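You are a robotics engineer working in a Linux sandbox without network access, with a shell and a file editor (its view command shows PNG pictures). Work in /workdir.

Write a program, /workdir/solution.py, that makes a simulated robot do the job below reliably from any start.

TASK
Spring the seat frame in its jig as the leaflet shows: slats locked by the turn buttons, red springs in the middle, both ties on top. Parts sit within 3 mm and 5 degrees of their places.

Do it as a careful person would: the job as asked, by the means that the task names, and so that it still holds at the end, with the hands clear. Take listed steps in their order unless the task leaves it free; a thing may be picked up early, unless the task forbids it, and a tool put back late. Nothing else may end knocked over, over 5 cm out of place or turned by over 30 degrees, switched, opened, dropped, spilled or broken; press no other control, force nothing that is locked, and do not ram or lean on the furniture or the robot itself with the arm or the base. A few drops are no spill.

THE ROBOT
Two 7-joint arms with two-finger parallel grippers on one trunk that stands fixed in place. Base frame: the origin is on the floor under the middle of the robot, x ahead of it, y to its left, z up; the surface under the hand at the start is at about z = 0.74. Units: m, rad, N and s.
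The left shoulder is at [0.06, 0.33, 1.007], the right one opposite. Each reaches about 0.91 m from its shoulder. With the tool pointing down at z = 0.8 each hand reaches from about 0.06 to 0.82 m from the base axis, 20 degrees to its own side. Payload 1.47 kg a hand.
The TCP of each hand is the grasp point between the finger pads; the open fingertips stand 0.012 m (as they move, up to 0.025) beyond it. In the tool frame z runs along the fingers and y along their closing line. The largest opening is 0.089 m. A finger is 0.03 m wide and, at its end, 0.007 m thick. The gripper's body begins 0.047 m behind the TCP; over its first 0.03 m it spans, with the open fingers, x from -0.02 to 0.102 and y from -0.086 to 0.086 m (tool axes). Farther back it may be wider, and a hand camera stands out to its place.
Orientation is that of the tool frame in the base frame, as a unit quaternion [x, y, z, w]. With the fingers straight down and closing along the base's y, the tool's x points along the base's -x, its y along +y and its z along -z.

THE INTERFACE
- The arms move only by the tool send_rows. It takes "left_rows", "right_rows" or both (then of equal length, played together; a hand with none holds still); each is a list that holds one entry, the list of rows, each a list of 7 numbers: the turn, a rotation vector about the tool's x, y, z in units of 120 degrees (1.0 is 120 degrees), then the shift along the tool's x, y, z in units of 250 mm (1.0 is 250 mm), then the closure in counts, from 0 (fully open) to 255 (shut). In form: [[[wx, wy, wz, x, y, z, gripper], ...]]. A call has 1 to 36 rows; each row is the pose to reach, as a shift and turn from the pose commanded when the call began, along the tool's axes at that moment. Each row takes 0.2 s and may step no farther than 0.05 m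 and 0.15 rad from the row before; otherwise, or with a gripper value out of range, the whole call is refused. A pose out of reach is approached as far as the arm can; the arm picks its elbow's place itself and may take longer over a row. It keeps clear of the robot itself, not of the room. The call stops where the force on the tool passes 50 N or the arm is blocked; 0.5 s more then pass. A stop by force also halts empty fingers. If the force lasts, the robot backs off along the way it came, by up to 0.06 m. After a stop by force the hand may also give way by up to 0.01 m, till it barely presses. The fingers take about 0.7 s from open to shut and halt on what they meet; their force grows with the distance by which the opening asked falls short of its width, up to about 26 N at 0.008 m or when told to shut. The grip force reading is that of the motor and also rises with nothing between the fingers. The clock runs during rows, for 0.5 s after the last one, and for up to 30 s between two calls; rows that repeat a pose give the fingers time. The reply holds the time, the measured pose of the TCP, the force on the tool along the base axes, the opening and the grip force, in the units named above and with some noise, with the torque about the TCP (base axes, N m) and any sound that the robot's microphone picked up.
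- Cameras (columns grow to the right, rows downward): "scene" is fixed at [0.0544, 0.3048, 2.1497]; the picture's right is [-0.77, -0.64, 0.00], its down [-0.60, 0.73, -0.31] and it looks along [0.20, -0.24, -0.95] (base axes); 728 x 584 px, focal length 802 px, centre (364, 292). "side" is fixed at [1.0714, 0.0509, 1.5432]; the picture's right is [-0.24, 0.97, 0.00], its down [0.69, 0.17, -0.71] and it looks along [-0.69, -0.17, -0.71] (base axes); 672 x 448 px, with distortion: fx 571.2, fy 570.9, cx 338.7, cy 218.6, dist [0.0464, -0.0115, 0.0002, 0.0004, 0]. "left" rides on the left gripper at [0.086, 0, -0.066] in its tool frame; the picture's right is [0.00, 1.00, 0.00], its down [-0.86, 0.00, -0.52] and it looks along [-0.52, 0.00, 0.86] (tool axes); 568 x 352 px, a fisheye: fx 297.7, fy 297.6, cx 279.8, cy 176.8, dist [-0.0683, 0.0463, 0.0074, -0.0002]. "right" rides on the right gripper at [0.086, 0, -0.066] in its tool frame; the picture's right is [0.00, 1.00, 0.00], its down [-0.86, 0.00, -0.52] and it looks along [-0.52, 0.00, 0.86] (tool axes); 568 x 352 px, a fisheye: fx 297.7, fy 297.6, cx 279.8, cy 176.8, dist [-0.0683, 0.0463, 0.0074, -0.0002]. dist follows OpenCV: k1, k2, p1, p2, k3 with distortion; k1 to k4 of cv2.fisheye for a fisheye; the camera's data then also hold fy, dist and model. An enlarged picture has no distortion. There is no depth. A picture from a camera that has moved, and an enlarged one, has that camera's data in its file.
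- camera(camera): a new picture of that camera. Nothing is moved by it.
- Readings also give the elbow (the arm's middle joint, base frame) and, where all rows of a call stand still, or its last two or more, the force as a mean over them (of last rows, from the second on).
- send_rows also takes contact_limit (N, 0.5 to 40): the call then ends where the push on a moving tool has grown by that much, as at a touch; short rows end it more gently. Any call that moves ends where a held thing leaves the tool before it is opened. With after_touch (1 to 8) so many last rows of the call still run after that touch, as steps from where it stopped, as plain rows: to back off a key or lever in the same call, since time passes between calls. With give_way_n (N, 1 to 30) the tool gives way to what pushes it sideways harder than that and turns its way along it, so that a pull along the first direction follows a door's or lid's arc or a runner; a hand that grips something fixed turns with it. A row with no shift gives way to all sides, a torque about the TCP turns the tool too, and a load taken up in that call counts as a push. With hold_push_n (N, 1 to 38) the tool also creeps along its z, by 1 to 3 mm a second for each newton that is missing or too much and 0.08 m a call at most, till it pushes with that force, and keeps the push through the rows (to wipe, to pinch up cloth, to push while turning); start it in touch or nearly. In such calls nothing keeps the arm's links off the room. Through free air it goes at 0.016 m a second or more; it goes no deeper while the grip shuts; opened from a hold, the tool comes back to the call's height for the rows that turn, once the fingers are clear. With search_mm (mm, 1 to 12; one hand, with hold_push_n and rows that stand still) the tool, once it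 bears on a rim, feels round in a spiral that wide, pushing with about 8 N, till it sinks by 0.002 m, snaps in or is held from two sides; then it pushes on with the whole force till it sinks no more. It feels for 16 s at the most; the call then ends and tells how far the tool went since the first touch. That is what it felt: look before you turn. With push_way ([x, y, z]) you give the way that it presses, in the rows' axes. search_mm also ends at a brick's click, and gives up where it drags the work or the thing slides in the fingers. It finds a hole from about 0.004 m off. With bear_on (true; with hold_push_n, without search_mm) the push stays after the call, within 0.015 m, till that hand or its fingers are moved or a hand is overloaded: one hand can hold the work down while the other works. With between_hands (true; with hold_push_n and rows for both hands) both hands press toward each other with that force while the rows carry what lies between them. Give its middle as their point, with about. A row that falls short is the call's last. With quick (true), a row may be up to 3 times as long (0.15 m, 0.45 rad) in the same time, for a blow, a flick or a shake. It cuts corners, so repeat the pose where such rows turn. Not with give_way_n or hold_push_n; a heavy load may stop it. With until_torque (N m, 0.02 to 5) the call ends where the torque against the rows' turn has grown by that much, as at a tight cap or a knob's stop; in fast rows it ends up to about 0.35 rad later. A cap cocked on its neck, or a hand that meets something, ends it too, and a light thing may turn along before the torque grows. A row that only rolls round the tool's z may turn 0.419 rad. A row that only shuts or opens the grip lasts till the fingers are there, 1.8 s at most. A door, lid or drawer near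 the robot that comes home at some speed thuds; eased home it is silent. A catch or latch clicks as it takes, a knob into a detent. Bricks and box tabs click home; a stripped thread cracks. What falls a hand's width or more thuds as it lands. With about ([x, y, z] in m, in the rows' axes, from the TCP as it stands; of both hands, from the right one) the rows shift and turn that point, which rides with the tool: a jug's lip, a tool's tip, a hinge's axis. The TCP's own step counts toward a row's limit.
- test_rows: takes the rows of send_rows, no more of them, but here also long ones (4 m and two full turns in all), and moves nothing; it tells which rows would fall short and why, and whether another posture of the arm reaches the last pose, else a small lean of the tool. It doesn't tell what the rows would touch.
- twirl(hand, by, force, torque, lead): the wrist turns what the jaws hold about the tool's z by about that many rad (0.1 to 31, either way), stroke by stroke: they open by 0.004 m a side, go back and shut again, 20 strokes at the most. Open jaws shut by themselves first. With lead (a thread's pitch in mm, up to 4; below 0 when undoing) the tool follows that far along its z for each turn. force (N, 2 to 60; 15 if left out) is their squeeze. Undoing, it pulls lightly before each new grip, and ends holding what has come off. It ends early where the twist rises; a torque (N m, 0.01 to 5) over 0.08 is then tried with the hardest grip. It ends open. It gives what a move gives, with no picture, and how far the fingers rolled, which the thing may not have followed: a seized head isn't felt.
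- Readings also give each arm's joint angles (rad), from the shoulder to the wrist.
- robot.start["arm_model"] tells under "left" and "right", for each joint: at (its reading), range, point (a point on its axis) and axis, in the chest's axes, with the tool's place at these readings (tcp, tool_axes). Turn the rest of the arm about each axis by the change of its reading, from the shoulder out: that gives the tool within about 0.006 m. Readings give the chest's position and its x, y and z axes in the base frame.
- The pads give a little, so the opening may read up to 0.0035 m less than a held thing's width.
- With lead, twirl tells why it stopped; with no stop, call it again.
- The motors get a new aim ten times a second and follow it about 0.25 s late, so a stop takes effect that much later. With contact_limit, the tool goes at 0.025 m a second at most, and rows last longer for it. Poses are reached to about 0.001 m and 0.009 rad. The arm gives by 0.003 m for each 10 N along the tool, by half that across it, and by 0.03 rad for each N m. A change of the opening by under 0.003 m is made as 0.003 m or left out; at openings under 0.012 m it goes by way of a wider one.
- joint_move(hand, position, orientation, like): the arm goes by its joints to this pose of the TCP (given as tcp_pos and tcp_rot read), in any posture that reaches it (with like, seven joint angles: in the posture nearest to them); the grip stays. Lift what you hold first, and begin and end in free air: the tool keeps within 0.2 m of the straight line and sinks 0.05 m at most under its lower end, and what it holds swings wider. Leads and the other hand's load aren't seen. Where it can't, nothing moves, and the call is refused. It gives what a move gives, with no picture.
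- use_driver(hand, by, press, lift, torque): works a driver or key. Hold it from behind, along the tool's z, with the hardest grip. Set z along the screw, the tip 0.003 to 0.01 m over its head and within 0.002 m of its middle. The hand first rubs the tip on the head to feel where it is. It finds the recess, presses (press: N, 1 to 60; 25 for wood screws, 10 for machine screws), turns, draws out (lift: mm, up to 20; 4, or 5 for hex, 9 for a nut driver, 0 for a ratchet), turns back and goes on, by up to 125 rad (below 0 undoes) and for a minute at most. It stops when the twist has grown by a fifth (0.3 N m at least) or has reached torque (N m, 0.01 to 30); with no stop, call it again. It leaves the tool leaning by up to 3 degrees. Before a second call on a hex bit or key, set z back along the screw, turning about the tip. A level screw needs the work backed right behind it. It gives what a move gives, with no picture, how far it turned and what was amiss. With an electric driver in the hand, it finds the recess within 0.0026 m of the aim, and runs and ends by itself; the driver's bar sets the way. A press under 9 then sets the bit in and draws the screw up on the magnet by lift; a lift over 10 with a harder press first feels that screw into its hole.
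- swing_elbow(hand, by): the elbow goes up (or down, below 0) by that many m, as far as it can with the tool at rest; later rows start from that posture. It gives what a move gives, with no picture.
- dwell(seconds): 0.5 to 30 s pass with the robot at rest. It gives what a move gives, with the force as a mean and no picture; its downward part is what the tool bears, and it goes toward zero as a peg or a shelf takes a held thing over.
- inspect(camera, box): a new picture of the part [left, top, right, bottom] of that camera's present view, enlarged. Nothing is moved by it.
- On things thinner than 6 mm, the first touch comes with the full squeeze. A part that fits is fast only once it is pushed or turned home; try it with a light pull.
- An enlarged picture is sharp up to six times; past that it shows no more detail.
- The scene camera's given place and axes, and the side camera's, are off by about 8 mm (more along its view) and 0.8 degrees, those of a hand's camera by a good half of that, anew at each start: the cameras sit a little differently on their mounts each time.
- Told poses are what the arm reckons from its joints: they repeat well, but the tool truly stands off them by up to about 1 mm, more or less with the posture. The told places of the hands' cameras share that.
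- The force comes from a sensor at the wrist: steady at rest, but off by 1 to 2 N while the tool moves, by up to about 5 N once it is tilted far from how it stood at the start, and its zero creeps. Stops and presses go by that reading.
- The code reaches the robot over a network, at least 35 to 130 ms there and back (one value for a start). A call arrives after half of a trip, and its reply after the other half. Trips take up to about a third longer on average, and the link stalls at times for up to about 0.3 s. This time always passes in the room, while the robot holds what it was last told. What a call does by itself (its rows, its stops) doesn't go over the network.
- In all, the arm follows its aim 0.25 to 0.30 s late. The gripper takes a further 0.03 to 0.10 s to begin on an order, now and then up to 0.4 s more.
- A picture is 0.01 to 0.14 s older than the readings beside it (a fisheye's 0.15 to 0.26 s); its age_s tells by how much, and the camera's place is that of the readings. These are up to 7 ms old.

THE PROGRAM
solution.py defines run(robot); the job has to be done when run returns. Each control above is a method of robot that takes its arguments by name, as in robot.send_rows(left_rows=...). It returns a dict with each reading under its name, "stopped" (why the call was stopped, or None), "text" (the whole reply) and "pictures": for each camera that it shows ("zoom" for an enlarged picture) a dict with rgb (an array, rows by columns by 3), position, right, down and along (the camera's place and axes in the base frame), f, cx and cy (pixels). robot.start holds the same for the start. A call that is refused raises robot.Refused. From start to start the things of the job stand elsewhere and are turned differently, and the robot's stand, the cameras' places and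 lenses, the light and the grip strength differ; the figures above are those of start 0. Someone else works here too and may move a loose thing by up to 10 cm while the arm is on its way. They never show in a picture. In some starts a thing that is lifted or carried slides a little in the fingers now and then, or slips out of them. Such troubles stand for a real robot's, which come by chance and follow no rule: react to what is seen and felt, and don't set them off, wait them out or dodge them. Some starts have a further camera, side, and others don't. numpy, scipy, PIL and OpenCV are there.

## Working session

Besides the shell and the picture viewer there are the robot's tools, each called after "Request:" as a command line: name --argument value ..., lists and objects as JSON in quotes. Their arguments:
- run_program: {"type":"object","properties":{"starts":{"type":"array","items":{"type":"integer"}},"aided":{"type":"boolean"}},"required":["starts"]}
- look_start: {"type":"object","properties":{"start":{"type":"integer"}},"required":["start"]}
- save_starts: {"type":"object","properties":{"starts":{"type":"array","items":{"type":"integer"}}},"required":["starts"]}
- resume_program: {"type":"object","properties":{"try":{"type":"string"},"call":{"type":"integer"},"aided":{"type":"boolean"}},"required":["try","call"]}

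Start 0 reads:
t: 0.0
left_tcp_pos: [0.4499, 0.2633, 1.0254]
left_tcp_rot: [0.0, 1.0, 0.0, 0.0]
left_contact_force: [-0.3, 0.2, 0.0]
left_moment: [-0.04, -0.05, 0.0]
left_grip_width: 0.0889
left_finger_force: 0.1
left_joint angles: [0.62, -0.305, -0.394, 2.159, -0.122, 1.267, -2.864]
left_elbow: [0.0379, 0.3707, 1.3009]
right_tcp_pos: [0.4477, -0.1155, 1.0518]
right_tcp_rot: [-0.001, 1.0, -0.001, -0.001]
right_contact_force: [0.0, 0.0, 0.0]
right_moment: [0.0, 0.01, 0.0]
right_grip_width: 0.0889
right_finger_force: 0.0
right_joint angles: [0.649, -0.124, -0.134, 1.93, -0.017, 1.335, -2.623]
right_elbow: [0.0767, -0.326, 1.3038]
chest position: [-0.0, 0.0, 1.007]
chest axes: [[1.0, 0.0, 0.0], [0.0, 1.0, 0.0], [0.0, 0.0, 1.0]]
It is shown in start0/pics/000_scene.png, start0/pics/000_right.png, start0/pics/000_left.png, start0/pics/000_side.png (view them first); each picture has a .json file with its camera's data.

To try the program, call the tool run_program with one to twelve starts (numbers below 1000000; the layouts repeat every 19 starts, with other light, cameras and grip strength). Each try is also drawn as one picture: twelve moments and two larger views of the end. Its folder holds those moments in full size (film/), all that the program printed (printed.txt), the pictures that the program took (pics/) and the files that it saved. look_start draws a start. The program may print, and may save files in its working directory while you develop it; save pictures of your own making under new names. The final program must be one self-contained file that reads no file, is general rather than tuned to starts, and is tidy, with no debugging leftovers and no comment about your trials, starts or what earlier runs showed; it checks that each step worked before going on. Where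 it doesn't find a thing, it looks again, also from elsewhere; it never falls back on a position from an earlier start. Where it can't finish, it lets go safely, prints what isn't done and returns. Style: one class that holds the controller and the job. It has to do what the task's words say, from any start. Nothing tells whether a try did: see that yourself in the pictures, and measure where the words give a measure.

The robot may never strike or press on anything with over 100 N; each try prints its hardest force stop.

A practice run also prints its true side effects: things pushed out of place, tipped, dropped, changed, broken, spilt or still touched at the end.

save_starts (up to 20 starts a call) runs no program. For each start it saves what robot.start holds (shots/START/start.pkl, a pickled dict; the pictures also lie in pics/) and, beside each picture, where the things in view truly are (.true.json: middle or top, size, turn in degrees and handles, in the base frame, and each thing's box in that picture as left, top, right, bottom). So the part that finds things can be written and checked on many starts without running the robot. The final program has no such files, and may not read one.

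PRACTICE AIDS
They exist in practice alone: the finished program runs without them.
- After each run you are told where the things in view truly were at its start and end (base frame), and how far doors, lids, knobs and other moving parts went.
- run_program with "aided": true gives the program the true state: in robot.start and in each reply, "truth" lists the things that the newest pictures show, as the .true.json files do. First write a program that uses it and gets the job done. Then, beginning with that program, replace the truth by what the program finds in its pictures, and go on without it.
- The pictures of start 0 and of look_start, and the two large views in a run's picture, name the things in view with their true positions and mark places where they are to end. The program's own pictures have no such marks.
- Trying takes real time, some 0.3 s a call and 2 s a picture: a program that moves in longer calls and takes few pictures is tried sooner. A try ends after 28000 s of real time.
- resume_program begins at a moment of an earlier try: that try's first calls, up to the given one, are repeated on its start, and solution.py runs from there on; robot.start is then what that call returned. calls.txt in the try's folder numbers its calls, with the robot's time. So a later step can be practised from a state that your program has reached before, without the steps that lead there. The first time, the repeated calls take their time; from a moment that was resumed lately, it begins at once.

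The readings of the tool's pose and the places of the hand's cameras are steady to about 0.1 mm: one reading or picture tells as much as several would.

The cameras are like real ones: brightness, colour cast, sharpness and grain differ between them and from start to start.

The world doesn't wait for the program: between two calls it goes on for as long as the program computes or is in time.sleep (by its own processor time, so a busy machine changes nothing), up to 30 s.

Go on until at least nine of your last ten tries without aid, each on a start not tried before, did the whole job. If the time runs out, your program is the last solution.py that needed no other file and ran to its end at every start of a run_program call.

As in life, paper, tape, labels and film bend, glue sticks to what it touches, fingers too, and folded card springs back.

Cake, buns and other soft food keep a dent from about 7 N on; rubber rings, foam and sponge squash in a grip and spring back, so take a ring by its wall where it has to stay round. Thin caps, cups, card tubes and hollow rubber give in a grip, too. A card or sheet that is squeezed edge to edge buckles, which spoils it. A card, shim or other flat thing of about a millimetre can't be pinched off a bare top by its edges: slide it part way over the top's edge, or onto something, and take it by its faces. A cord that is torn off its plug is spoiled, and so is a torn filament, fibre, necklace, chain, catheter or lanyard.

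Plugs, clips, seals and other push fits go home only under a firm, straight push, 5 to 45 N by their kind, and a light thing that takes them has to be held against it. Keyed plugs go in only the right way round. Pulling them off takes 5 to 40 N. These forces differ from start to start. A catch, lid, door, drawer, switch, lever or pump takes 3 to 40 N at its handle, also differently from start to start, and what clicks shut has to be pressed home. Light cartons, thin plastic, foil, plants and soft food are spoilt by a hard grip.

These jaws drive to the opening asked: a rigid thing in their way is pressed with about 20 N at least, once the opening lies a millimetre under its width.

```bash
cd /workdir; ls -laR . | head -50; cat start0/pics/*.json; nproc; free -g
```

```text
.:
total 16
drwxr-xr-x  4 agent agent 4096 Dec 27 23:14 .
drwxr-xr-x 22 root  root  4096 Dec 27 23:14 ..
drwxr-xr-x  2 agent agent 4096 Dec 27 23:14 pics
drwxr-xr-x  3 agent agent 4096 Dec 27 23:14 start0

./pics:
total 8
drwxr-xr-x 2 agent agent 4096 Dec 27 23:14 .
drwxr-xr-x 4 agent agent 4096 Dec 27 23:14 ..

./start0:
total 12
drwxr-xr-x 3 agent agent 4096 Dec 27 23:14 .
drwxr-xr-x 4 agent agent 4096 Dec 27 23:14 ..
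drwxr-xr-x 2 agent agent 4096 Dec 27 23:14 pics

./start0/pics:
total 1604
drwxr-xr-x 2 agent agent   4096 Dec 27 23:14 .
drwxr-xr-x 3 agent agent   4096 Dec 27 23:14 ..
-rw-r--r-- 1 agent agent    271 Jan  1  1970 000_left.json
-rw-r--r-- 1 agent agent 279813 Jan  1  1970 000_left.png
-rw-r--r-- 1 agent agent    273 Jan  1  1970 000_right.json
-rw-r--r-- 1 agent agent 331686 Jan  1  1970 000_right.png
-rw-r--r-- 1 agent agent    199 Jan  1  1970 000_scene.json
-rw-r--r-- 1 agent agent 602819 Jan  1  1970 000_scene.png
-rw-r--r-- 1 agent agent    273 Jan  1  1970 000_side.json
-rw-r--r-- 1 agent agent 396385 Jan  1  1970 000_side.png
{"position": [0.3641, 0.2633, 1.0917], "right": [0.0005, 1.0, 0.001], "down": [0.8565, -0.0009, 0.5162], "along": [0.5162, 0.0006, -0.8565], "f": 297.7, "cx": 279.8, "cy": 176.8, "fy": 297.6, "dist": [-0.0683, 0.0463, 0.0074, -0.0002], "model": "fisheye", "age_s": 0.196}{"position": [0.3606, -0.1165, 1.118], "right": [-0.0016, 1.0, -0.0005], "down": [0.8571, 0.0016, 0.5153], "along": [0.5153, 0.0003, -0.8571], "f": 297.7, "cx": 279.8, "cy": 176.8, "fy": 297.6, "dist": [-0.0683, 0.0463, 0.0074, -0.0002], "model": "fisheye", "age_s": 0.195}{"position": [0.0544, 0.3048, 2.1497], "right": [-0.7722, -0.6354, 0.0], "down": [-0.6044, 0.7345, -0.3086], "along": [0.1961, -0.2383, -0.9512], "f": 802.3, "cx": 364.0, "cy": 292.0, "age_s": 0.039}{"position": [1.0714, 0.0509, 1.5432], "right": [-0.2392, 0.971, 0.0], "down": [0.687, 0.1692, -0.7067], "along": [-0.6862, -0.169, -0.7075], "f": 571.2, "cx": 338.7, "cy": 218.6, "fy": 570.9, "dist": [0.0464, -0.0115, 0.0002, 0.0004, 0], "model": "radial", "age_s": 0.051}2
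               total        used        free      shared  buff/cache   available
Mem:               3           0           3           0           0           3
Swap:              0           0           0
```

View /workdir/start0/pics/000_scene.png

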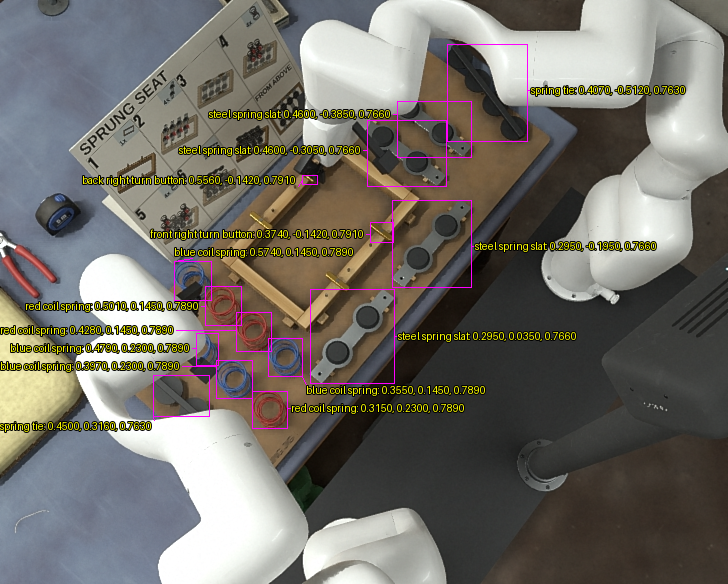

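View /workdir/start0/pics/000_right.png

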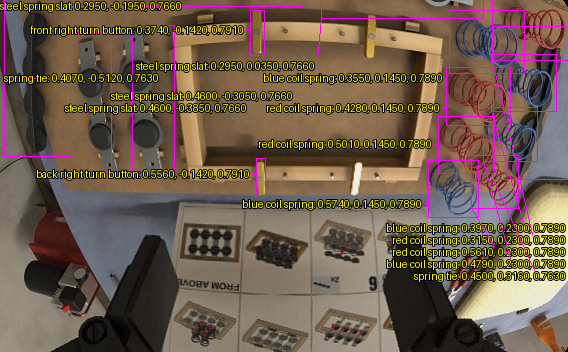

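View /workdir/start0/pics/000_left.png

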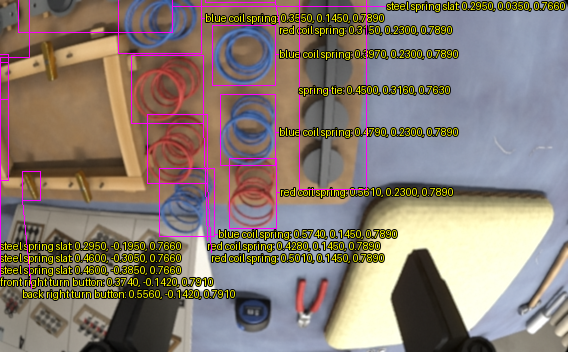

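View /workdir/start0/pics/000_side.png

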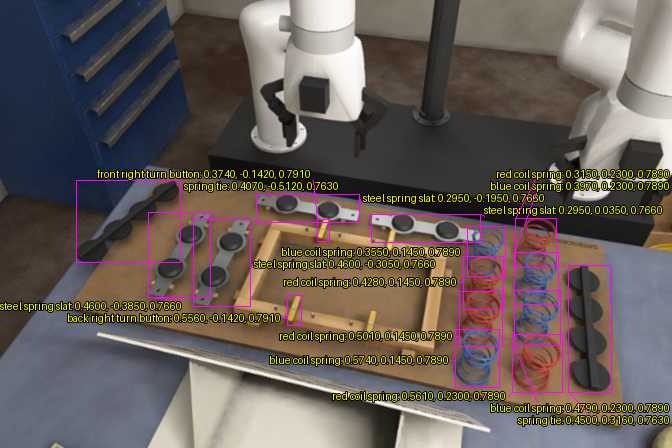

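Request:
save_starts --starts '[0,1,2,3,4,5,6,7,8,9,10,11,12,13,14,15,16,17,18]'

```text
shots/0: start.pkl, pics/000_scene.true.json, pics/000_right.true.json, pics/000_left.true.json, pics/000_side.true.json
shots/1: start.pkl, pics/000_scene.true.json, pics/000_right.true.json, pics/000_left.true.json, pics/000_side.true.json
shots/2: start.pkl, pics/000_scene.true.json, pics/000_right.true.json, pics/000_left.true.json, pics/000_side.true.json
shots/3: start.pkl, pics/000_scene.true.json, pics/000_right.true.json, pics/000_left.true.json, pics/000_side.true.json
shots/4: start.pkl, pics/000_scene.true.json, pics/000_right.true.json, pics/000_left.true.json, pics/000_side.true.json
shots/5: start.pkl, pics/000_scene.true.json, pics/000_right.true.json, pics/000_left.true.json, pics/000_side.true.json
shots/6: start.pkl, pics/000_scene.true.json, pics/000_right.true.json, pics/000_left.true.json, pics/000_side.true.json
shots/7: start.pkl, pics/000_scene.true.json, pics/000_right.true.json, pics/000_left.true.json, pics/000_side.true.json
shots/8: start.pkl, pics/000_scene.true.json, pics/000_right.true.json, pics/000_left.true.json, pics/000_side.true.json
shots/9: start.pkl, pics/000_scene.true.json, pics/000_right.true.json, pics/000_left.true.json, pics/000_side.true.json
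shots/10: start.pkl, pics/000_scene.true.json, pics/000_right.true.json, pics/000_left.true.json, pics/000_side.true.json
shots/11: start.pkl, pics/000_scene.true.json, pics/000_right.true.json, pics/000_left.true.json, pics/000_side.true.json
shots/12: start.pkl, pics/000_scene.true.json, pics/000_right.true.json, pics/000_left.true.json, pics/000_side.true.json
shots/13: start.pkl, pics/000_scene.true.json, pics/000_right.true.json, pics/000_left.true.json, pics/000_side.true.json
shots/14: start.pkl, pics/000_scene.true.json, pics/000_right.true.json, pics/000_left.true.json, pics/000_side.true.json
shots/15: start.pkl, pics/000_scene.true.json, pics/000_right.true.json, pics/000_left.true.json, pics/000_side.true.json
shots/16: start.pkl, pics/000_scene.true.json, pics/000_right.true.json, pics/000_left.true.json, pics/000_side.true.json
shots/17: start.pkl, pics/000_scene.true.json, pics/000_right.true.json, pics/000_left.true.json, pics/000_side.true.json
shots/18: start.pkl, pics/000_scene.true.json, pics/000_right.true.json, pics/000_left.true.json, pics/000_side.true.json
```

```bash
cd /workdir; ls -R shots/0; for f in shots/0/pics/*.true.json; do echo $f; cat $f; echo; done; python3 -c "
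import pickle
s=pickle.load(open('shots/0/start.pkl','rb'))
for k,v in s.items():
    if k=='pictures':
        for c,p in v.items(): print(c,{a:(b if a!='rgb' else b.shape) for a,b in p.items()})
    else: print(k,v)
"; python3 -V; pip list 2>/dev/null
```

```text
shots/0:
pics
start.pkl

shots/0/pics:
000_left.json
000_left.png
000_left.true.json
000_right.json
000_right.png
000_right.true.json
000_scene.json
000_scene.png
000_scene.true.json
000_side.json
000_side.png
000_side.true.json
shots/0/pics/000_left.true.json
{"time_s": 0.0, "things": [{"name": "steel spring slat", "centre": [0.295, 0.035, 0.766], "size": [0.054, 0.204, 0.012], "yaw": 0.0, "tilt": 0, "foot_top_z": [0.76, 0.772], "box": [18, -55, 172, 32]}, {"name": "steel spring slat", "centre": [0.295, -0.195, 0.766], "size": [0.054, 0.204, 0.012], "yaw": 0.0, "tilt": 0, "foot_top_z": [0.76, 0.772], "box": [-47, -13, 29, 57]}, {"name": "steel spring slat", "centre": [0.46, -0.305, 0.766], "size": [0.054, 0.204, 0.012], "yaw": -90.0, "tilt": 0, "foot_top_z": [0.76, 0.772], "box": [-58, 62, 8, 180]}, {"name": "steel spring slat", "centre": [0.46, -0.385, 0.766], "size": [0.054, 0.204, 0.012], "yaw": -90.0, "tilt": 0, "foot_top_z": [0.76, 0.772], "box": [-59, 95, -18, 180]}, {"name": "blue coil spring", "centre": [0.355, 0.145, 0.789], "size": [0.054, 0.052, 0.075], "yaw": -90.0, "tilt": 0, "foot_top_z": [0.752, 0.827], "box": [118, -14, 201, 53]}, {"name": "blue coil spring", "centre": [0.397, 0.23, 0.789], "size": [0.054, 0.052, 0.075], "yaw": -50.0, "tilt": 0, "foot_top_z": [0.752, 0.827], "box": [212, 25, 275, 85]}, {"name": "red coil spring", "centre": [0.315, 0.23, 0.789], "size": [0.054, 0.052, 0.075], "yaw": -10.0, "tilt": 0, "foot_top_z": [0.752, 0.827], "box": [205, -62, 275, 2]}, {"name": "red coil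 spring", "centre": [0.428, 0.145, 0.789], "size": [0.054, 0.052, 0.075], "yaw": 30.0, "tilt": 0, "foot_top_z": [0.752, 0.827], "box": [131, 55, 203, 123]}, {"name": "red coil spring", "centre": [0.501, 0.145, 0.789], "size": [0.054, 0.052, 0.075], "yaw": 70.0, "tilt": 0, "foot_top_z": [0.752, 0.827], "box": [147, 114, 207, 183]}, {"name": "red coil spring", "centre": [0.561, 0.23, 0.789], "size": [0.054, 0.052, 0.075], "yaw": 110.0, "tilt": 0, "foot_top_z": [0.752, 0.827], "box": [229, 158, 276, 228]}, {"name": "blue coil spring", "centre": [0.479, 0.23, 0.789], "size": [0.054, 0.052, 0.075], "yaw": 150.0, "tilt": 0, "foot_top_z": [0.752, 0.827], "box": [220, 94, 275, 165]}, {"name": "blue coil spring", "centre": [0.574, 0.145, 0.789], "size": [0.054, 0.052, 0.075], "yaw": -170.0, "tilt": 0, "foot_top_z": [0.752, 0.827], "box": [159, 168, 214, 236]}, {"name": "spring tie", "centre": [0.45, 0.316, 0.763], "size": [0.238, 0.052, 0.022], "yaw": 0.0, "tilt": 0, "foot_top_z": [0.752, 0.774], "box": [299, -12, 366, 189]}, {"name": "spring tie", "centre": [0.407, -0.512, 0.763], "size": [0.238, 0.052, 0.022], "yaw": 161.0, "tilt": 0, "foot_top_z": [0.752, 0.774]}, {"name": "front right turn button", "centre": [0.374, -0.142, 0.791], "moves": "turns", "axis": [0.0, 0.0, -1.0], "pivot": [0.374, -0.142, 0.786], "now": 0.0, "shut_open": [0.0, 90.0], "box": [-22, 54, 8, 99]}, {"name": "back right turn button", "centre": [0.556, -0.142, 0.791], "moves": "turns", "axis": [0.0, 0.0, -1.0], "pivot": [0.556, -0.142, 0.786], "now": 0.0, "shut_open": [0.0, 90.0], "box": [22, 171, 40, 200]}]}
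shots/0/pics/000_right.true.json
{"time_s": 0.0, "things": [{"name": "steel spring slat", "centre": [0.295, 0.035, 0.766], "size": [0.054, 0.204, 0.012], "yaw": 0.0, "tilt": 0, "foot_top_z": [0.76, 0.772], "box": [321, -52, 483, 18]}, {"name": "steel spring slat", "centre": [0.295, -0.195, 0.766], "size": [0.054, 0.204, 0.012], "yaw": 0.0, "tilt": 0, "foot_top_z": [0.76, 0.772], "box": [127, -53, 303, 6]}, {"name": "steel spring slat", "centre": [0.46, -0.305, 0.766], "size": [0.054, 0.204, 0.012], "yaw": -90.0, "tilt": 0, "foot_top_z": [0.76, 0.772], "box": [111, 25, 174, 171]}, {"name": "steel spring slat", "centre": [0.46, -0.385, 0.766], "size": [0.054, 0.204, 0.012], "yaw": -90.0, "tilt": 0, "foot_top_z": [0.76, 0.772], "box": [65, 32, 132, 172]}, {"name": "blue coil spring", "centre": [0.355, 0.145, 0.789], "size": [0.054, 0.052, 0.075], "yaw": -90.0, "tilt": 0, "foot_top_z": [0.752, 0.827], "box": [449, 10, 524, 73]}, {"name": "blue coil spring", "centre": [0.397, 0.23, 0.789], "size": [0.054, 0.052, 0.075], "yaw": -50.0, "tilt": 0, "foot_top_z": [0.752, 0.827], "box": [491, 54, 556, 111]}, {"name": "red coil spring", "centre": [0.315, 0.23, 0.789], "size": [0.054, 0.052, 0.075], "yaw": -10.0, "tilt": 0, "foot_top_z": [0.752, 0.827], "box": [492, -14, 573, 60]}, {"name": "red coil spring", "centre": [0.428, 0.145, 0.789], "size": [0.054, 0.052, 0.075], "yaw": 30.0, "tilt": 0, "foot_top_z": [0.752, 0.827], "box": [446, 67, 510, 125]}, {"name": "red coil spring", "centre": [0.501, 0.145, 0.789], "size": [0.054, 0.052, 0.075], "yaw": 70.0, "tilt": 0, "foot_top_z": [0.752, 0.827], "box": [438, 116, 494, 173]}, {"name": "red coil spring", "centre": [0.561, 0.23, 0.789], "size": [0.054, 0.052, 0.075], "yaw": 110.0, "tilt": 0, "foot_top_z": [0.752, 0.827], "box": [471, 155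, 518, 208]}, {"name": "blue coil spring", "centre": [0.479, 0.23, 0.789], "size": [0.054, 0.052, 0.075], "yaw": 150.0, "tilt": 0, "foot_top_z": [0.752, 0.827], "box": [483, 107, 537, 161]}, {"name": "blue coil spring", "centre": [0.574, 0.145, 0.789], "size": [0.054, 0.052, 0.075], "yaw": -170.0, "tilt": 0, "foot_top_z": [0.752, 0.827], "box": [428, 160, 478, 217]}, {"name": "spring tie", "centre": [0.45, 0.316, 0.763], "size": [0.238, 0.052, 0.022], "yaw": 0.0, "tilt": 0, "foot_top_z": [0.752, 0.774], "box": [493, 26, 575, 179]}, {"name": "spring tie", "centre": [0.407, -0.512, 0.763], "size": [0.238, 0.052, 0.022], "yaw": 161.0, "tilt": 0, "foot_top_z": [0.752, 0.774], "box": [4, -1, 71, 156]}, {"name": "front right turn button", "centre": [0.374, -0.142, 0.791], "moves": "turns", "axis": [0.0, 0.0, -1.0], "pivot": [0.374, -0.142, 0.786], "now": 0.0, "shut_open": [0.0, 90.0], "box": [250, 10, 264, 55]}, {"name": "back right turn button", "centre": [0.556, -0.142, 0.791], "moves": "turns", "axis": [0.0, 0.0, -1.0], "pivot": [0.556, -0.142, 0.786], "now": 0.0, "shut_open": [0.0, 90.0], "box": [256, 158, 265, 195]}]}
shots/0/pics/000_scene.true.json
{"time_s": 0.0, "things": [{"name": "steel spring slat", "centre": [0.295, 0.035, 0.766], "size": [0.054, 0.204, 0.012], "yaw": 0.0, "tilt": 0, "foot_top_z": [0.76, 0.772], "box": [310, 289, 394, 383]}, {"name": "steel spring slat", "centre": [0.295, -0.195, 0.766], "size": [0.054, 0.204, 0.012], "yaw": 0.0, "tilt": 0, "foot_top_z": [0.76, 0.772], "box": [392, 200, 471, 287]}, {"name": "steel spring slat", "centre": [0.46, -0.305, 0.766], "size": [0.054, 0.204, 0.012], "yaw": -90.0, "tilt": 0, "foot_top_z": [0.76, 0.772], "box": [367, 120, 446, 186]}, {"name": "steel spring slat", "centre": [0.46, -0.385, 0.766], "size": [0.054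, 0.204, 0.012], "yaw": -90.0, "tilt": 0, "foot_top_z": [0.76, 0.772], "box": [397, 101, 471, 157]}, {"name": "blue coil spring", "centre": [0.355, 0.145, 0.789], "size": [0.054, 0.052, 0.075], "yaw": -90.0, "tilt": 0, "foot_top_z": [0.752, 0.827], "box": [268, 338, 302, 376]}, {"name": "blue coil spring", "centre": [0.397, 0.23, 0.789], "size": [0.054, 0.052, 0.075], "yaw": -50.0, "tilt": 0, "foot_top_z": [0.752, 0.827], "box": [216, 360, 252, 398]}, {"name": "red coil spring", "centre": [0.315, 0.23, 0.789], "size": [0.054, 0.052, 0.075], "yaw": -10.0, "tilt": 0, "foot_top_z": [0.752, 0.827], "box": [252, 391, 287, 428]}, {"name": "red coil spring", "centre": [0.428, 0.145, 0.789], "size": [0.054, 0.052, 0.075], "yaw": 30.0, "tilt": 0, "foot_top_z": [0.752, 0.827], "box": [236, 312, 271, 351]}, {"name": "red coil spring", "centre": [0.501, 0.145, 0.789], "size": [0.054, 0.052, 0.075], "yaw": 70.0, "tilt": 0, "foot_top_z": [0.752, 0.827], "box": [205, 286, 241, 325]}, {"name": "red coil spring", "centre": [0.561, 0.23, 0.789], "size": [0.054, 0.052, 0.075], "yaw": 110.0, "tilt": 0, "foot_top_z": [0.752, 0.827]}, {"name": "blue coil spring", "centre": [0.479, 0.23, 0.789], "size": [0.054, 0.052, 0.075], "yaw": 150.0, "tilt": 0, "foot_top_z": [0.752, 0.827], "box": [196, 333, 218, 365]}, {"name": "blue coil spring", "centre": [0.574, 0.145, 0.789], "size": [0.054, 0.052, 0.075], "yaw": -170.0, "tilt": 0, "foot_top_z": [0.752, 0.827], "box": [174, 261, 211, 300]}, {"name": "spring tie", "centre": [0.45, 0.316, 0.763], "size": [0.238, 0.052, 0.022], "yaw": 0.0, "tilt": 0, "foot_top_z": [0.752, 0.774], "box": [153, 375, 209, 416]}, {"name": "spring tie", "centre": [0.407, -0.512, 0.763], "size": [0.238, 0.052, 0.022], "yaw": 161.0, "tilt": 0, "foot_top_z": [0.752, 0.774], "box":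 [447, 44, 527, 141]}, {"name": "front right turn button", "centre": [0.374, -0.142, 0.791], "moves": "turns", "axis": [0.0, 0.0, -1.0], "pivot": [0.374, -0.142, 0.786], "now": 0.0, "shut_open": [0.0, 90.0], "box": [370, 222, 393, 242]}, {"name": "back right turn button", "centre": [0.556, -0.142, 0.791], "moves": "turns", "axis": [0.0, 0.0, -1.0], "pivot": [0.556, -0.142, 0.786], "now": 0.0, "shut_open": [0.0, 90.0], "box": [302, 175, 317, 184]}]}
shots/0/pics/000_side.true.json
{"time_s": 0.0, "things": [{"name": "steel spring slat", "centre": [0.295, 0.035, 0.766], "size": [0.054, 0.204, 0.012], "yaw": 0.0, "tilt": 0, "foot_top_z": [0.76, 0.772], "box": [371, 214, 480, 242]}, {"name": "steel spring slat", "centre": [0.295, -0.195, 0.766], "size": [0.054, 0.204, 0.012], "yaw": 0.0, "tilt": 0, "foot_top_z": [0.76, 0.772], "box": [256, 194, 359, 222]}, {"name": "steel spring slat", "centre": [0.46, -0.305, 0.766], "size": [0.054, 0.204, 0.012], "yaw": -90.0, "tilt": 0, "foot_top_z": [0.76, 0.772], "box": [193, 219, 250, 306]}, {"name": "steel spring slat", "centre": [0.46, -0.385, 0.766], "size": [0.054, 0.204, 0.012], "yaw": -90.0, "tilt": 0, "foot_top_z": [0.76, 0.772], "box": [148, 212, 210, 297]}, {"name": "blue coil spring", "centre": [0.355, 0.145, 0.789], "size": [0.054, 0.052, 0.075], "yaw": -90.0, "tilt": 0, "foot_top_z": [0.752, 0.827], "box": [467, 226, 505, 276]}, {"name": "blue coil spring", "centre": [0.397, 0.23, 0.789], "size": [0.054, 0.052, 0.075], "yaw": -50.0, "tilt": 0, "foot_top_z": [0.752, 0.827], "box": [514, 252, 558, 304]}, {"name": "red coil spring", "centre": [0.315, 0.23, 0.789], "size": [0.054, 0.052, 0.075], "yaw": -10.0, "tilt": 0, "foot_top_z": [0.752, 0.827], "box": [515, 218, 556, 267]}, {"name": "red coil spring", "centre": [0.428, 0.145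, 0.789], "size": [0.054, 0.052, 0.075], "yaw": 30.0, "tilt": 0, "foot_top_z": [0.752, 0.827], "box": [463, 256, 503, 309]}, {"name": "red coil spring", "centre": [0.501, 0.145, 0.789], "size": [0.054, 0.052, 0.075], "yaw": 70.0, "tilt": 0, "foot_top_z": [0.752, 0.827], "box": [459, 291, 502, 346]}, {"name": "red coil spring", "centre": [0.561, 0.23, 0.789], "size": [0.054, 0.052, 0.075], "yaw": 110.0, "tilt": 0, "foot_top_z": [0.752, 0.827], "box": [512, 334, 562, 392]}, {"name": "blue coil spring", "centre": [0.479, 0.23, 0.789], "size": [0.054, 0.052, 0.075], "yaw": 150.0, "tilt": 0, "foot_top_z": [0.752, 0.827], "box": [514, 290, 560, 345]}, {"name": "blue coil spring", "centre": [0.574, 0.145, 0.789], "size": [0.054, 0.052, 0.075], "yaw": -170.0, "tilt": 0, "foot_top_z": [0.752, 0.827], "box": [455, 329, 499, 387]}, {"name": "spring tie", "centre": [0.45, 0.316, 0.763], "size": [0.238, 0.052, 0.022], "yaw": 0.0, "tilt": 0, "foot_top_z": [0.752, 0.774], "box": [568, 265, 611, 392]}, {"name": "spring tie", "centre": [0.407, -0.512, 0.763], "size": [0.238, 0.052, 0.022], "yaw": 161.0, "tilt": 0, "foot_top_z": [0.752, 0.774], "box": [76, 180, 180, 262]}, {"name": "front right turn button", "centre": [0.374, -0.142, 0.791], "moves": "turns", "axis": [0.0, 0.0, -1.0], "pivot": [0.374, -0.142, 0.786], "now": 0.0, "shut_open": [0.0, 90.0], "box": [317, 219, 329, 241]}, {"name": "back right turn button", "centre": [0.556, -0.142, 0.791], "moves": "turns", "axis": [0.0, 0.0, -1.0], "pivot": [0.556, -0.142, 0.786], "now": 0.0, "shut_open": [0.0, 90.0], "box": [287, 295, 301, 325]}]}
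stopped None
text t: 0.0
left_tcp_pos: [0.4499, 0.2633, 1.0254]
left_tcp_rot: [0.0, 1.0, 0.0, 0.0]
left_contact_force: [-0.3, 0.2, 0.0]
left_moment: [-0.04, -0.05, 0.0]
left_grip_width: 0.0889
left_finger_force: 0.1
left_joint angles: [0.62, -0.305, -0.394, 2.159, -0.122, 1.267, -2.864]
left_elbow: [0.0379, 0.3707, 1.3009]
right_tcp_pos: [0.4477, -0.1155, 1.0518]
right_tcp_rot: [-0.001, 1.0, -0.001, -0.001]
right_contact_force: [0.0, 0.0, 0.0]
right_moment: [0.0, 0.01, 0.0]
right_grip_width: 0.0889
right_finger_force: 0.0
right_joint angles: [0.649, -0.124, -0.134, 1.93, -0.017, 1.335, -2.623]
right_elbow: [0.0767, -0.326, 1.3038]
chest position: [-0.0, 0.0, 1.007]
chest axes: [[1.0, 0.0, 0.0], [0.0, 1.0, 0.0], [0.0, 0.0, 1.0]]
t 0.0
left_tcp_pos [0.4499, 0.2633, 1.0254]
left_tcp_rot [0.0, 1.0, 0.0, 0.0]
left_contact_force [-0.3, 0.2, 0.0]
left_moment [-0.04, -0.05, 0.0]
left_grip_width 0.0889
left_finger_force 0.1
left_joint angles [0.62, -0.305, -0.394, 2.159, -0.122, 1.267, -2.864]
left_elbow [0.0379, 0.3707, 1.3009]
right_tcp_pos [0.4477, -0.1155, 1.0518]
right_tcp_rot [-0.001, 1.0, -0.001, -0.001]
right_contact_force [0.0, 0.0, 0.0]
right_moment [0.0, 0.01, 0.0]
right_grip_width 0.0889
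right_finger_force 0.0
right_joint angles [0.649, -0.124, -0.134, 1.93, -0.017, 1.335, -2.623]
right_elbow [0.0767, -0.326, 1.3038]
chest position [-0.0, 0.0, 1.007]
chest axes [[1.0, 0.0, 0.0], [0.0, 1.0, 0.0], [0.0, 0.0, 1.0]]
scene {'position': array([0.0544, 0.3048, 2.1497]), 'right': array([-0.7722, -0.6354,  0.    ]), 'down': array([-0.6044,  0.7345, -0.3086]), 'along': array([ 0.1961, -0.2383, -0.9512]), 'f': 802.3, 'cx': 364.0, 'cy': 292.0, 'age_s': 0.039, 'rgb': (584, 728, 3)}
right {'position': array([ 0.3606, -0.1165,  1.118 ]), 'right': array([-1.6e-03,  1.0e+00, -5.0e-04]), 'down': array([0.8571, 0.0016, 0.5153]), 'along': array([ 5.153e-01,  3.000e-04, -8.571e-01]), 'f': 297.7, 'cx': 279.8, 'cy': 176.8, 'fy': 297.6, 'dist': array([-0.0683,  0.0463,  0.0074, -0.0002]), 'model': 'fisheye', 'age_s': 0.195, 'rgb': (352, 568, 3)}
left {'position': array([0.3641, 0.2633, 1.0917]), 'right': array([5.e-04, 1.e+00, 1.e-03]), 'down': array([ 0.8565, -0.0009,  0.5162]), 'along': array([ 5.162e-01,  6.000e-04, -8.565e-01]), 'f': 297.7, 'cx': 279.8, 'cy': 176.8, 'fy': 297.6, 'dist': array([-0.0683,  0.0463,  0.0074, -0.0002]), 'model': 'fisheye', 'age_s': 0.196, 'rgb': (352, 568, 3)}
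side {'position': array([1.0714, 0.0509, 1.5432]), 'right': array([-0.2392,  0.971 ,  0.    ]), 'down': array([ 0.687 ,  0.1692, -0.7067]), 'along': array([-0.6862, -0.169 , -0.7075]), 'f': 571.2, 'cx': 338.7, 'cy': 218.6, 'fy': 570.9, 'dist': array([ 0.0464, -0.0115,  0.0002,  0.0004,  0.    ]), 'model': 'radial', 'age_s': 0.051, 'rgb': (448, 672, 3)}
arm_model {'left': {'at': [0.61872, -0.30508, -0.39444, 2.1588, -0.12165, 1.26798, -2.86443], 'range': [[-3.05433, 3.05433], [-2.02458, 2.05949], [-3.05433, 3.05433], [-0.05236, 3.15905], [-3.05433, 3.05433], [-1.65806, 3.10669], [-3.05433, 3.05433]], 'point': [[0.06, 0.33, 0.0], [0.06, 0.33, 0.0], [-0.0117, 0.381, 0.2795], [0.0377, 0.3707, 0.294], [0.3768, 0.2839, 0.2652], [0.3768, 0.2839, 0.2652], [0.4498, 0.2632, 0.1682]], 'axis': [[0.0, 0.0, -1.0], [0.5801, 0.8146, 0.0], [0.2446, -0.1742, -0.9538], [0.2369, 0.9647, -0.1154], [-0.918, 0.2612, 0.2985], [0.2738, 0.9618, 0.0005], [0.0002, -0.0005, 1.0]], 'slides': [False, False, False, False, False, False, False], 'tcp': [0.4498, 0.2633, 0.0184], 'tool_axes': [[-1.0, 0.0002, 0.0002], [0.0002, 1.0, 0.0005], [-0.0002, 0.0005, -1.0]]}, 'right': {'at': [0.64856, -0.12322, -0.13404, 1.93103, -0.01693, 1.33448, -2.62375], 'range': [[-3.05433, 3.05433], [-2.02458, 2.05949], [-3.05433, 3.05433], [-0.05236, 3.15905], [-3.05433, 3.05433], [-1.65806, 3.10669], [-3.05433, 3.05433]], 'point': [[0.06, -0.33, 0.0], [0.06, -0.33, 0.0], [0.0313, -0.3518, 0.2908], [0.0767, -0.3262, 0.2972], [0.3821, -0.153, 0.2917], [0.3821, -0.153, 0.2917], [0.4479, -0.1153, 0.1946]], 'axis': [[0.0, 0.0, 1.0], [-0.604, 0.797, 0.0], [-0.098, -0.0743, 0.9924], [-0.4929, 0.8699, 0.0164], [0.8436, 0.4825, -0.2358], [-0.4965, 0.868, -0.0001], [-0.0014, -0.0009, -1.0]], 'slides': [False, False, False, False, False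, False, False], 'tcp': [0.4477, -0.1155, 0.0448], 'tool_axes': [[-1.0, -0.0018, 0.0014], [-0.0018, 1.0, -0.0009], [-0.0014, -0.0009, -1.0]]}}
Python 3.13.15
```

```bash
cd /workdir; python3 -c "
import numpy, scipy, cv2, PIL; print(numpy.__version__, scipy.__version__, cv2.__version__, PIL.__version__)
try:
    import matplotlib; print('mpl')
except Exception as e: print(e)
"; which gcc cc; mkdir -p v; python3 -c "
import pickle, cv2, numpy as np
for g,rng in enumerate([range(0,6),range(6,12),range(12,19)]):
    ims=[]
    for i in rng:
        s=pickle.load(open(f'shots/{i}/start.pkl','rb'))
        im=s['pictures']['scene']['rgb'][:,:,::-1].copy()
        print(i, im.shape, list(s['pictures']), s['left_tcp_pos'], s['right_tcp_pos'], s['chest position'], s['pictures']['scene']['position'], s['pictures']['scene']['f'], s['pictures']['left']['rgb'].shape, s['pictures']['left']['f'])
        im=cv2.resize(im,(728,584))
        cv2.putText(im,str(i),(10,30),0,1,(0,255,255),2)
        ims.append(im)
    while len(ims)%3: ims.append(ims[0]*0)
    cv2.imwrite(f'v/sc{g}.png',np.vstack([np.hstack(ims[k:k+3]) for k in range(0,len(ims),3)]))
"
```

```text
2.3.5 1.16.1 4.12.0 12.3.0
No module named 'matplotlib'
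0 (584, 728, 3) ['scene', 'right', 'left', 'side'] [0.4499, 0.2633, 1.0254] [0.4477, -0.1155, 1.0518] [-0.0, 0.0, 1.007] [0.0544 0.3048 2.1497] 802.3 (352, 568, 3) 297.7
1 (584, 728, 3) ['scene', 'right', 'left', 'side'] [0.4091, 0.3235, 1.1077] [0.4951, -0.0958, 1.0161] [0.0, 0.0001, 1.007] [ 0.1042 -0.0383  2.1772] 802.3 (352, 568, 3) 297.7
2 (584, 728, 3) ['scene', 'right', 'left', 'side'] [0.4837, 0.2964, 1.0206] [0.3894, -0.0424, 1.048] [0.0, 0.0001, 1.0069] [0.1749 0.1344 1.8748] 650.8 (352, 568, 3) 297.7
3 (584, 728, 3) ['scene', 'right', 'left', 'side'] [0.3241, 0.631, 1.0963] [0.3806, -0.094, 1.0931] [0.0002, -0.0, 1.0072] [0.2697 0.4025 1.9231] 701.5 (352, 568, 3) 297.7
4 (584, 728, 3) ['scene', 'right', 'left', 'side'] [0.383, 0.3858, 1.1044] [0.3879, -0.0507, 1.0832] [-0.0003, -0.0001, 1.0069] [0.3114 0.0364 1.8664] 691.4 (352, 568, 3) 297.7
5 (584, 728, 3) ['scene', 'right', 'left', 'side'] [0.3632, 0.2861, 1.0868] [0.4624, 0.004, 1.1067] [-0.0001, 0.0001, 1.007] [0.9194 0.1023 2.1515] 802.3 (352, 568, 3) 297.7
6 (584, 728, 3) ['scene', 'right', 'left', 'side'] [0.4605, 0.3925, 1.0232] [0.3852, -0.0686, 1.0839] [0.0001, -0.0, 1.007] [0.1389 0.2022 1.8051] 692.0 (352, 568, 3) 297.7
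7 (584, 728, 3) ['scene', 'right', 'left', 'side'] [0.3621, 0.1497, 1.0957] [0.4122, -0.2105, 1.0593] [-0.0, -0.0001, 1.007] [ 0.2835 -0.0416  1.8648] 594.2 (352, 568, 3) 297.7
8 (584, 728, 3) ['scene', 'right', 'left', 'side'] [0.4608, 0.4286, 1.0242] [0.4632, -0.0005, 1.1073] [0.0, -0.0001, 1.0069] [ 0.8234 -0.0569  2.1567] 802.3 (352, 568, 3) 297.7
9 (584, 728, 3) ['scene', 'right', 'left', 'side'] [0.4022, 0.229, 1.0984] [0.4807, -0.0997, 1.0598] [-0.0001, -0.0002, 1.007] [0.2051 0.0114 1.8705] 582.7 (352, 568, 3) 297.7
10 (584, 728, 3) ['scene', 'right', 'left', 'side'] [0.4462, 0.4613, 1.0367] [0.3908, 0.028, 1.0688] [0.0, 0.0002, 1.0071] [0.2656 0.3519 1.8089] 670.9 (352, 568, 3) 297.7
11 (584, 728, 3) ['scene', 'right', 'left', 'side'] [0.424, 0.1845, 1.0383] [0.3818, -0.0889, 1.0773] [-0.0001, 0.0, 1.007] [ 0.9217 -0.1432  2.1369] 802.3 (352, 568, 3) 297.7
12 (584, 728, 3) ['scene', 'right', 'left', 'side'] [0.3965, 0.2401, 1.1077] [0.3796, -0.0963, 1.0725] [0.0, -0.0001, 1.0071] [0.2252 0.0397 1.8627] 689.3 (352, 568, 3) 297.7
13 (584, 728, 3) ['scene', 'right', 'left', 'side'] [0.4804, 0.3215, 1.0023] [0.4444, -0.1293, 1.0017] [0.0001, 0.0, 1.007] [ 0.1273 -0.1519  2.1851] 802.3 (352, 568, 3) 297.7
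14 (584, 728, 3) ['scene', 'right', 'left', 'side'] [0.3691, 0.2786, 1.1078] [0.4513, -0.1035, 1.0099] [-0.0001, -0.0001, 1.0071] [0.3393 0.1559 1.8671] 550.7 (352, 568, 3) 297.7
15 (584, 728, 3) ['scene', 'right', 'left', 'side'] [0.4811, 0.2328, 1.0009] [0.4372, -0.1514, 1.0435] [-0.0001, 0.0001, 1.007] [ 0.2724 -0.0437  1.8695] 699.2 (352, 568, 3) 297.7
16 (584, 728, 3) ['scene', 'right', 'left', 'side'] [0.4225, 0.189, 1.0562] [0.3637, -0.1449, 1.1007] [0.0001, 0.0001, 1.0069] [ 0.3385 -0.2366  1.8582] 583.4 (352, 568, 3) 297.7
17 (584, 728, 3) ['scene', 'right', 'left', 'side'] [0.4975, 0.43, 1.019] [0.4621, 0.0062, 1.0856] [0.0001, -0.0001, 1.007] [0.624  0.321  1.8044] 655.2 (352, 568, 3) 297.7
18 (584, 728, 3) ['scene', 'right', 'left', 'side'] [0.4001, 0.2334, 1.0888] [0.4542, -0.0882, 1.0335] [-0.0, 0.0001, 1.007] [0.7249 0.0421 1.8325] 668.8 (352, 568, 3) 297.7which: no gcc in (/usr/local/sbin:/usr/local/bin:/usr/sbin:/usr/bin:/sbin:/bin)
which: no cc in (/usr/local/sbin:/usr/local/bin:/usr/sbin:/usr/bin:/sbin:/bin)
```

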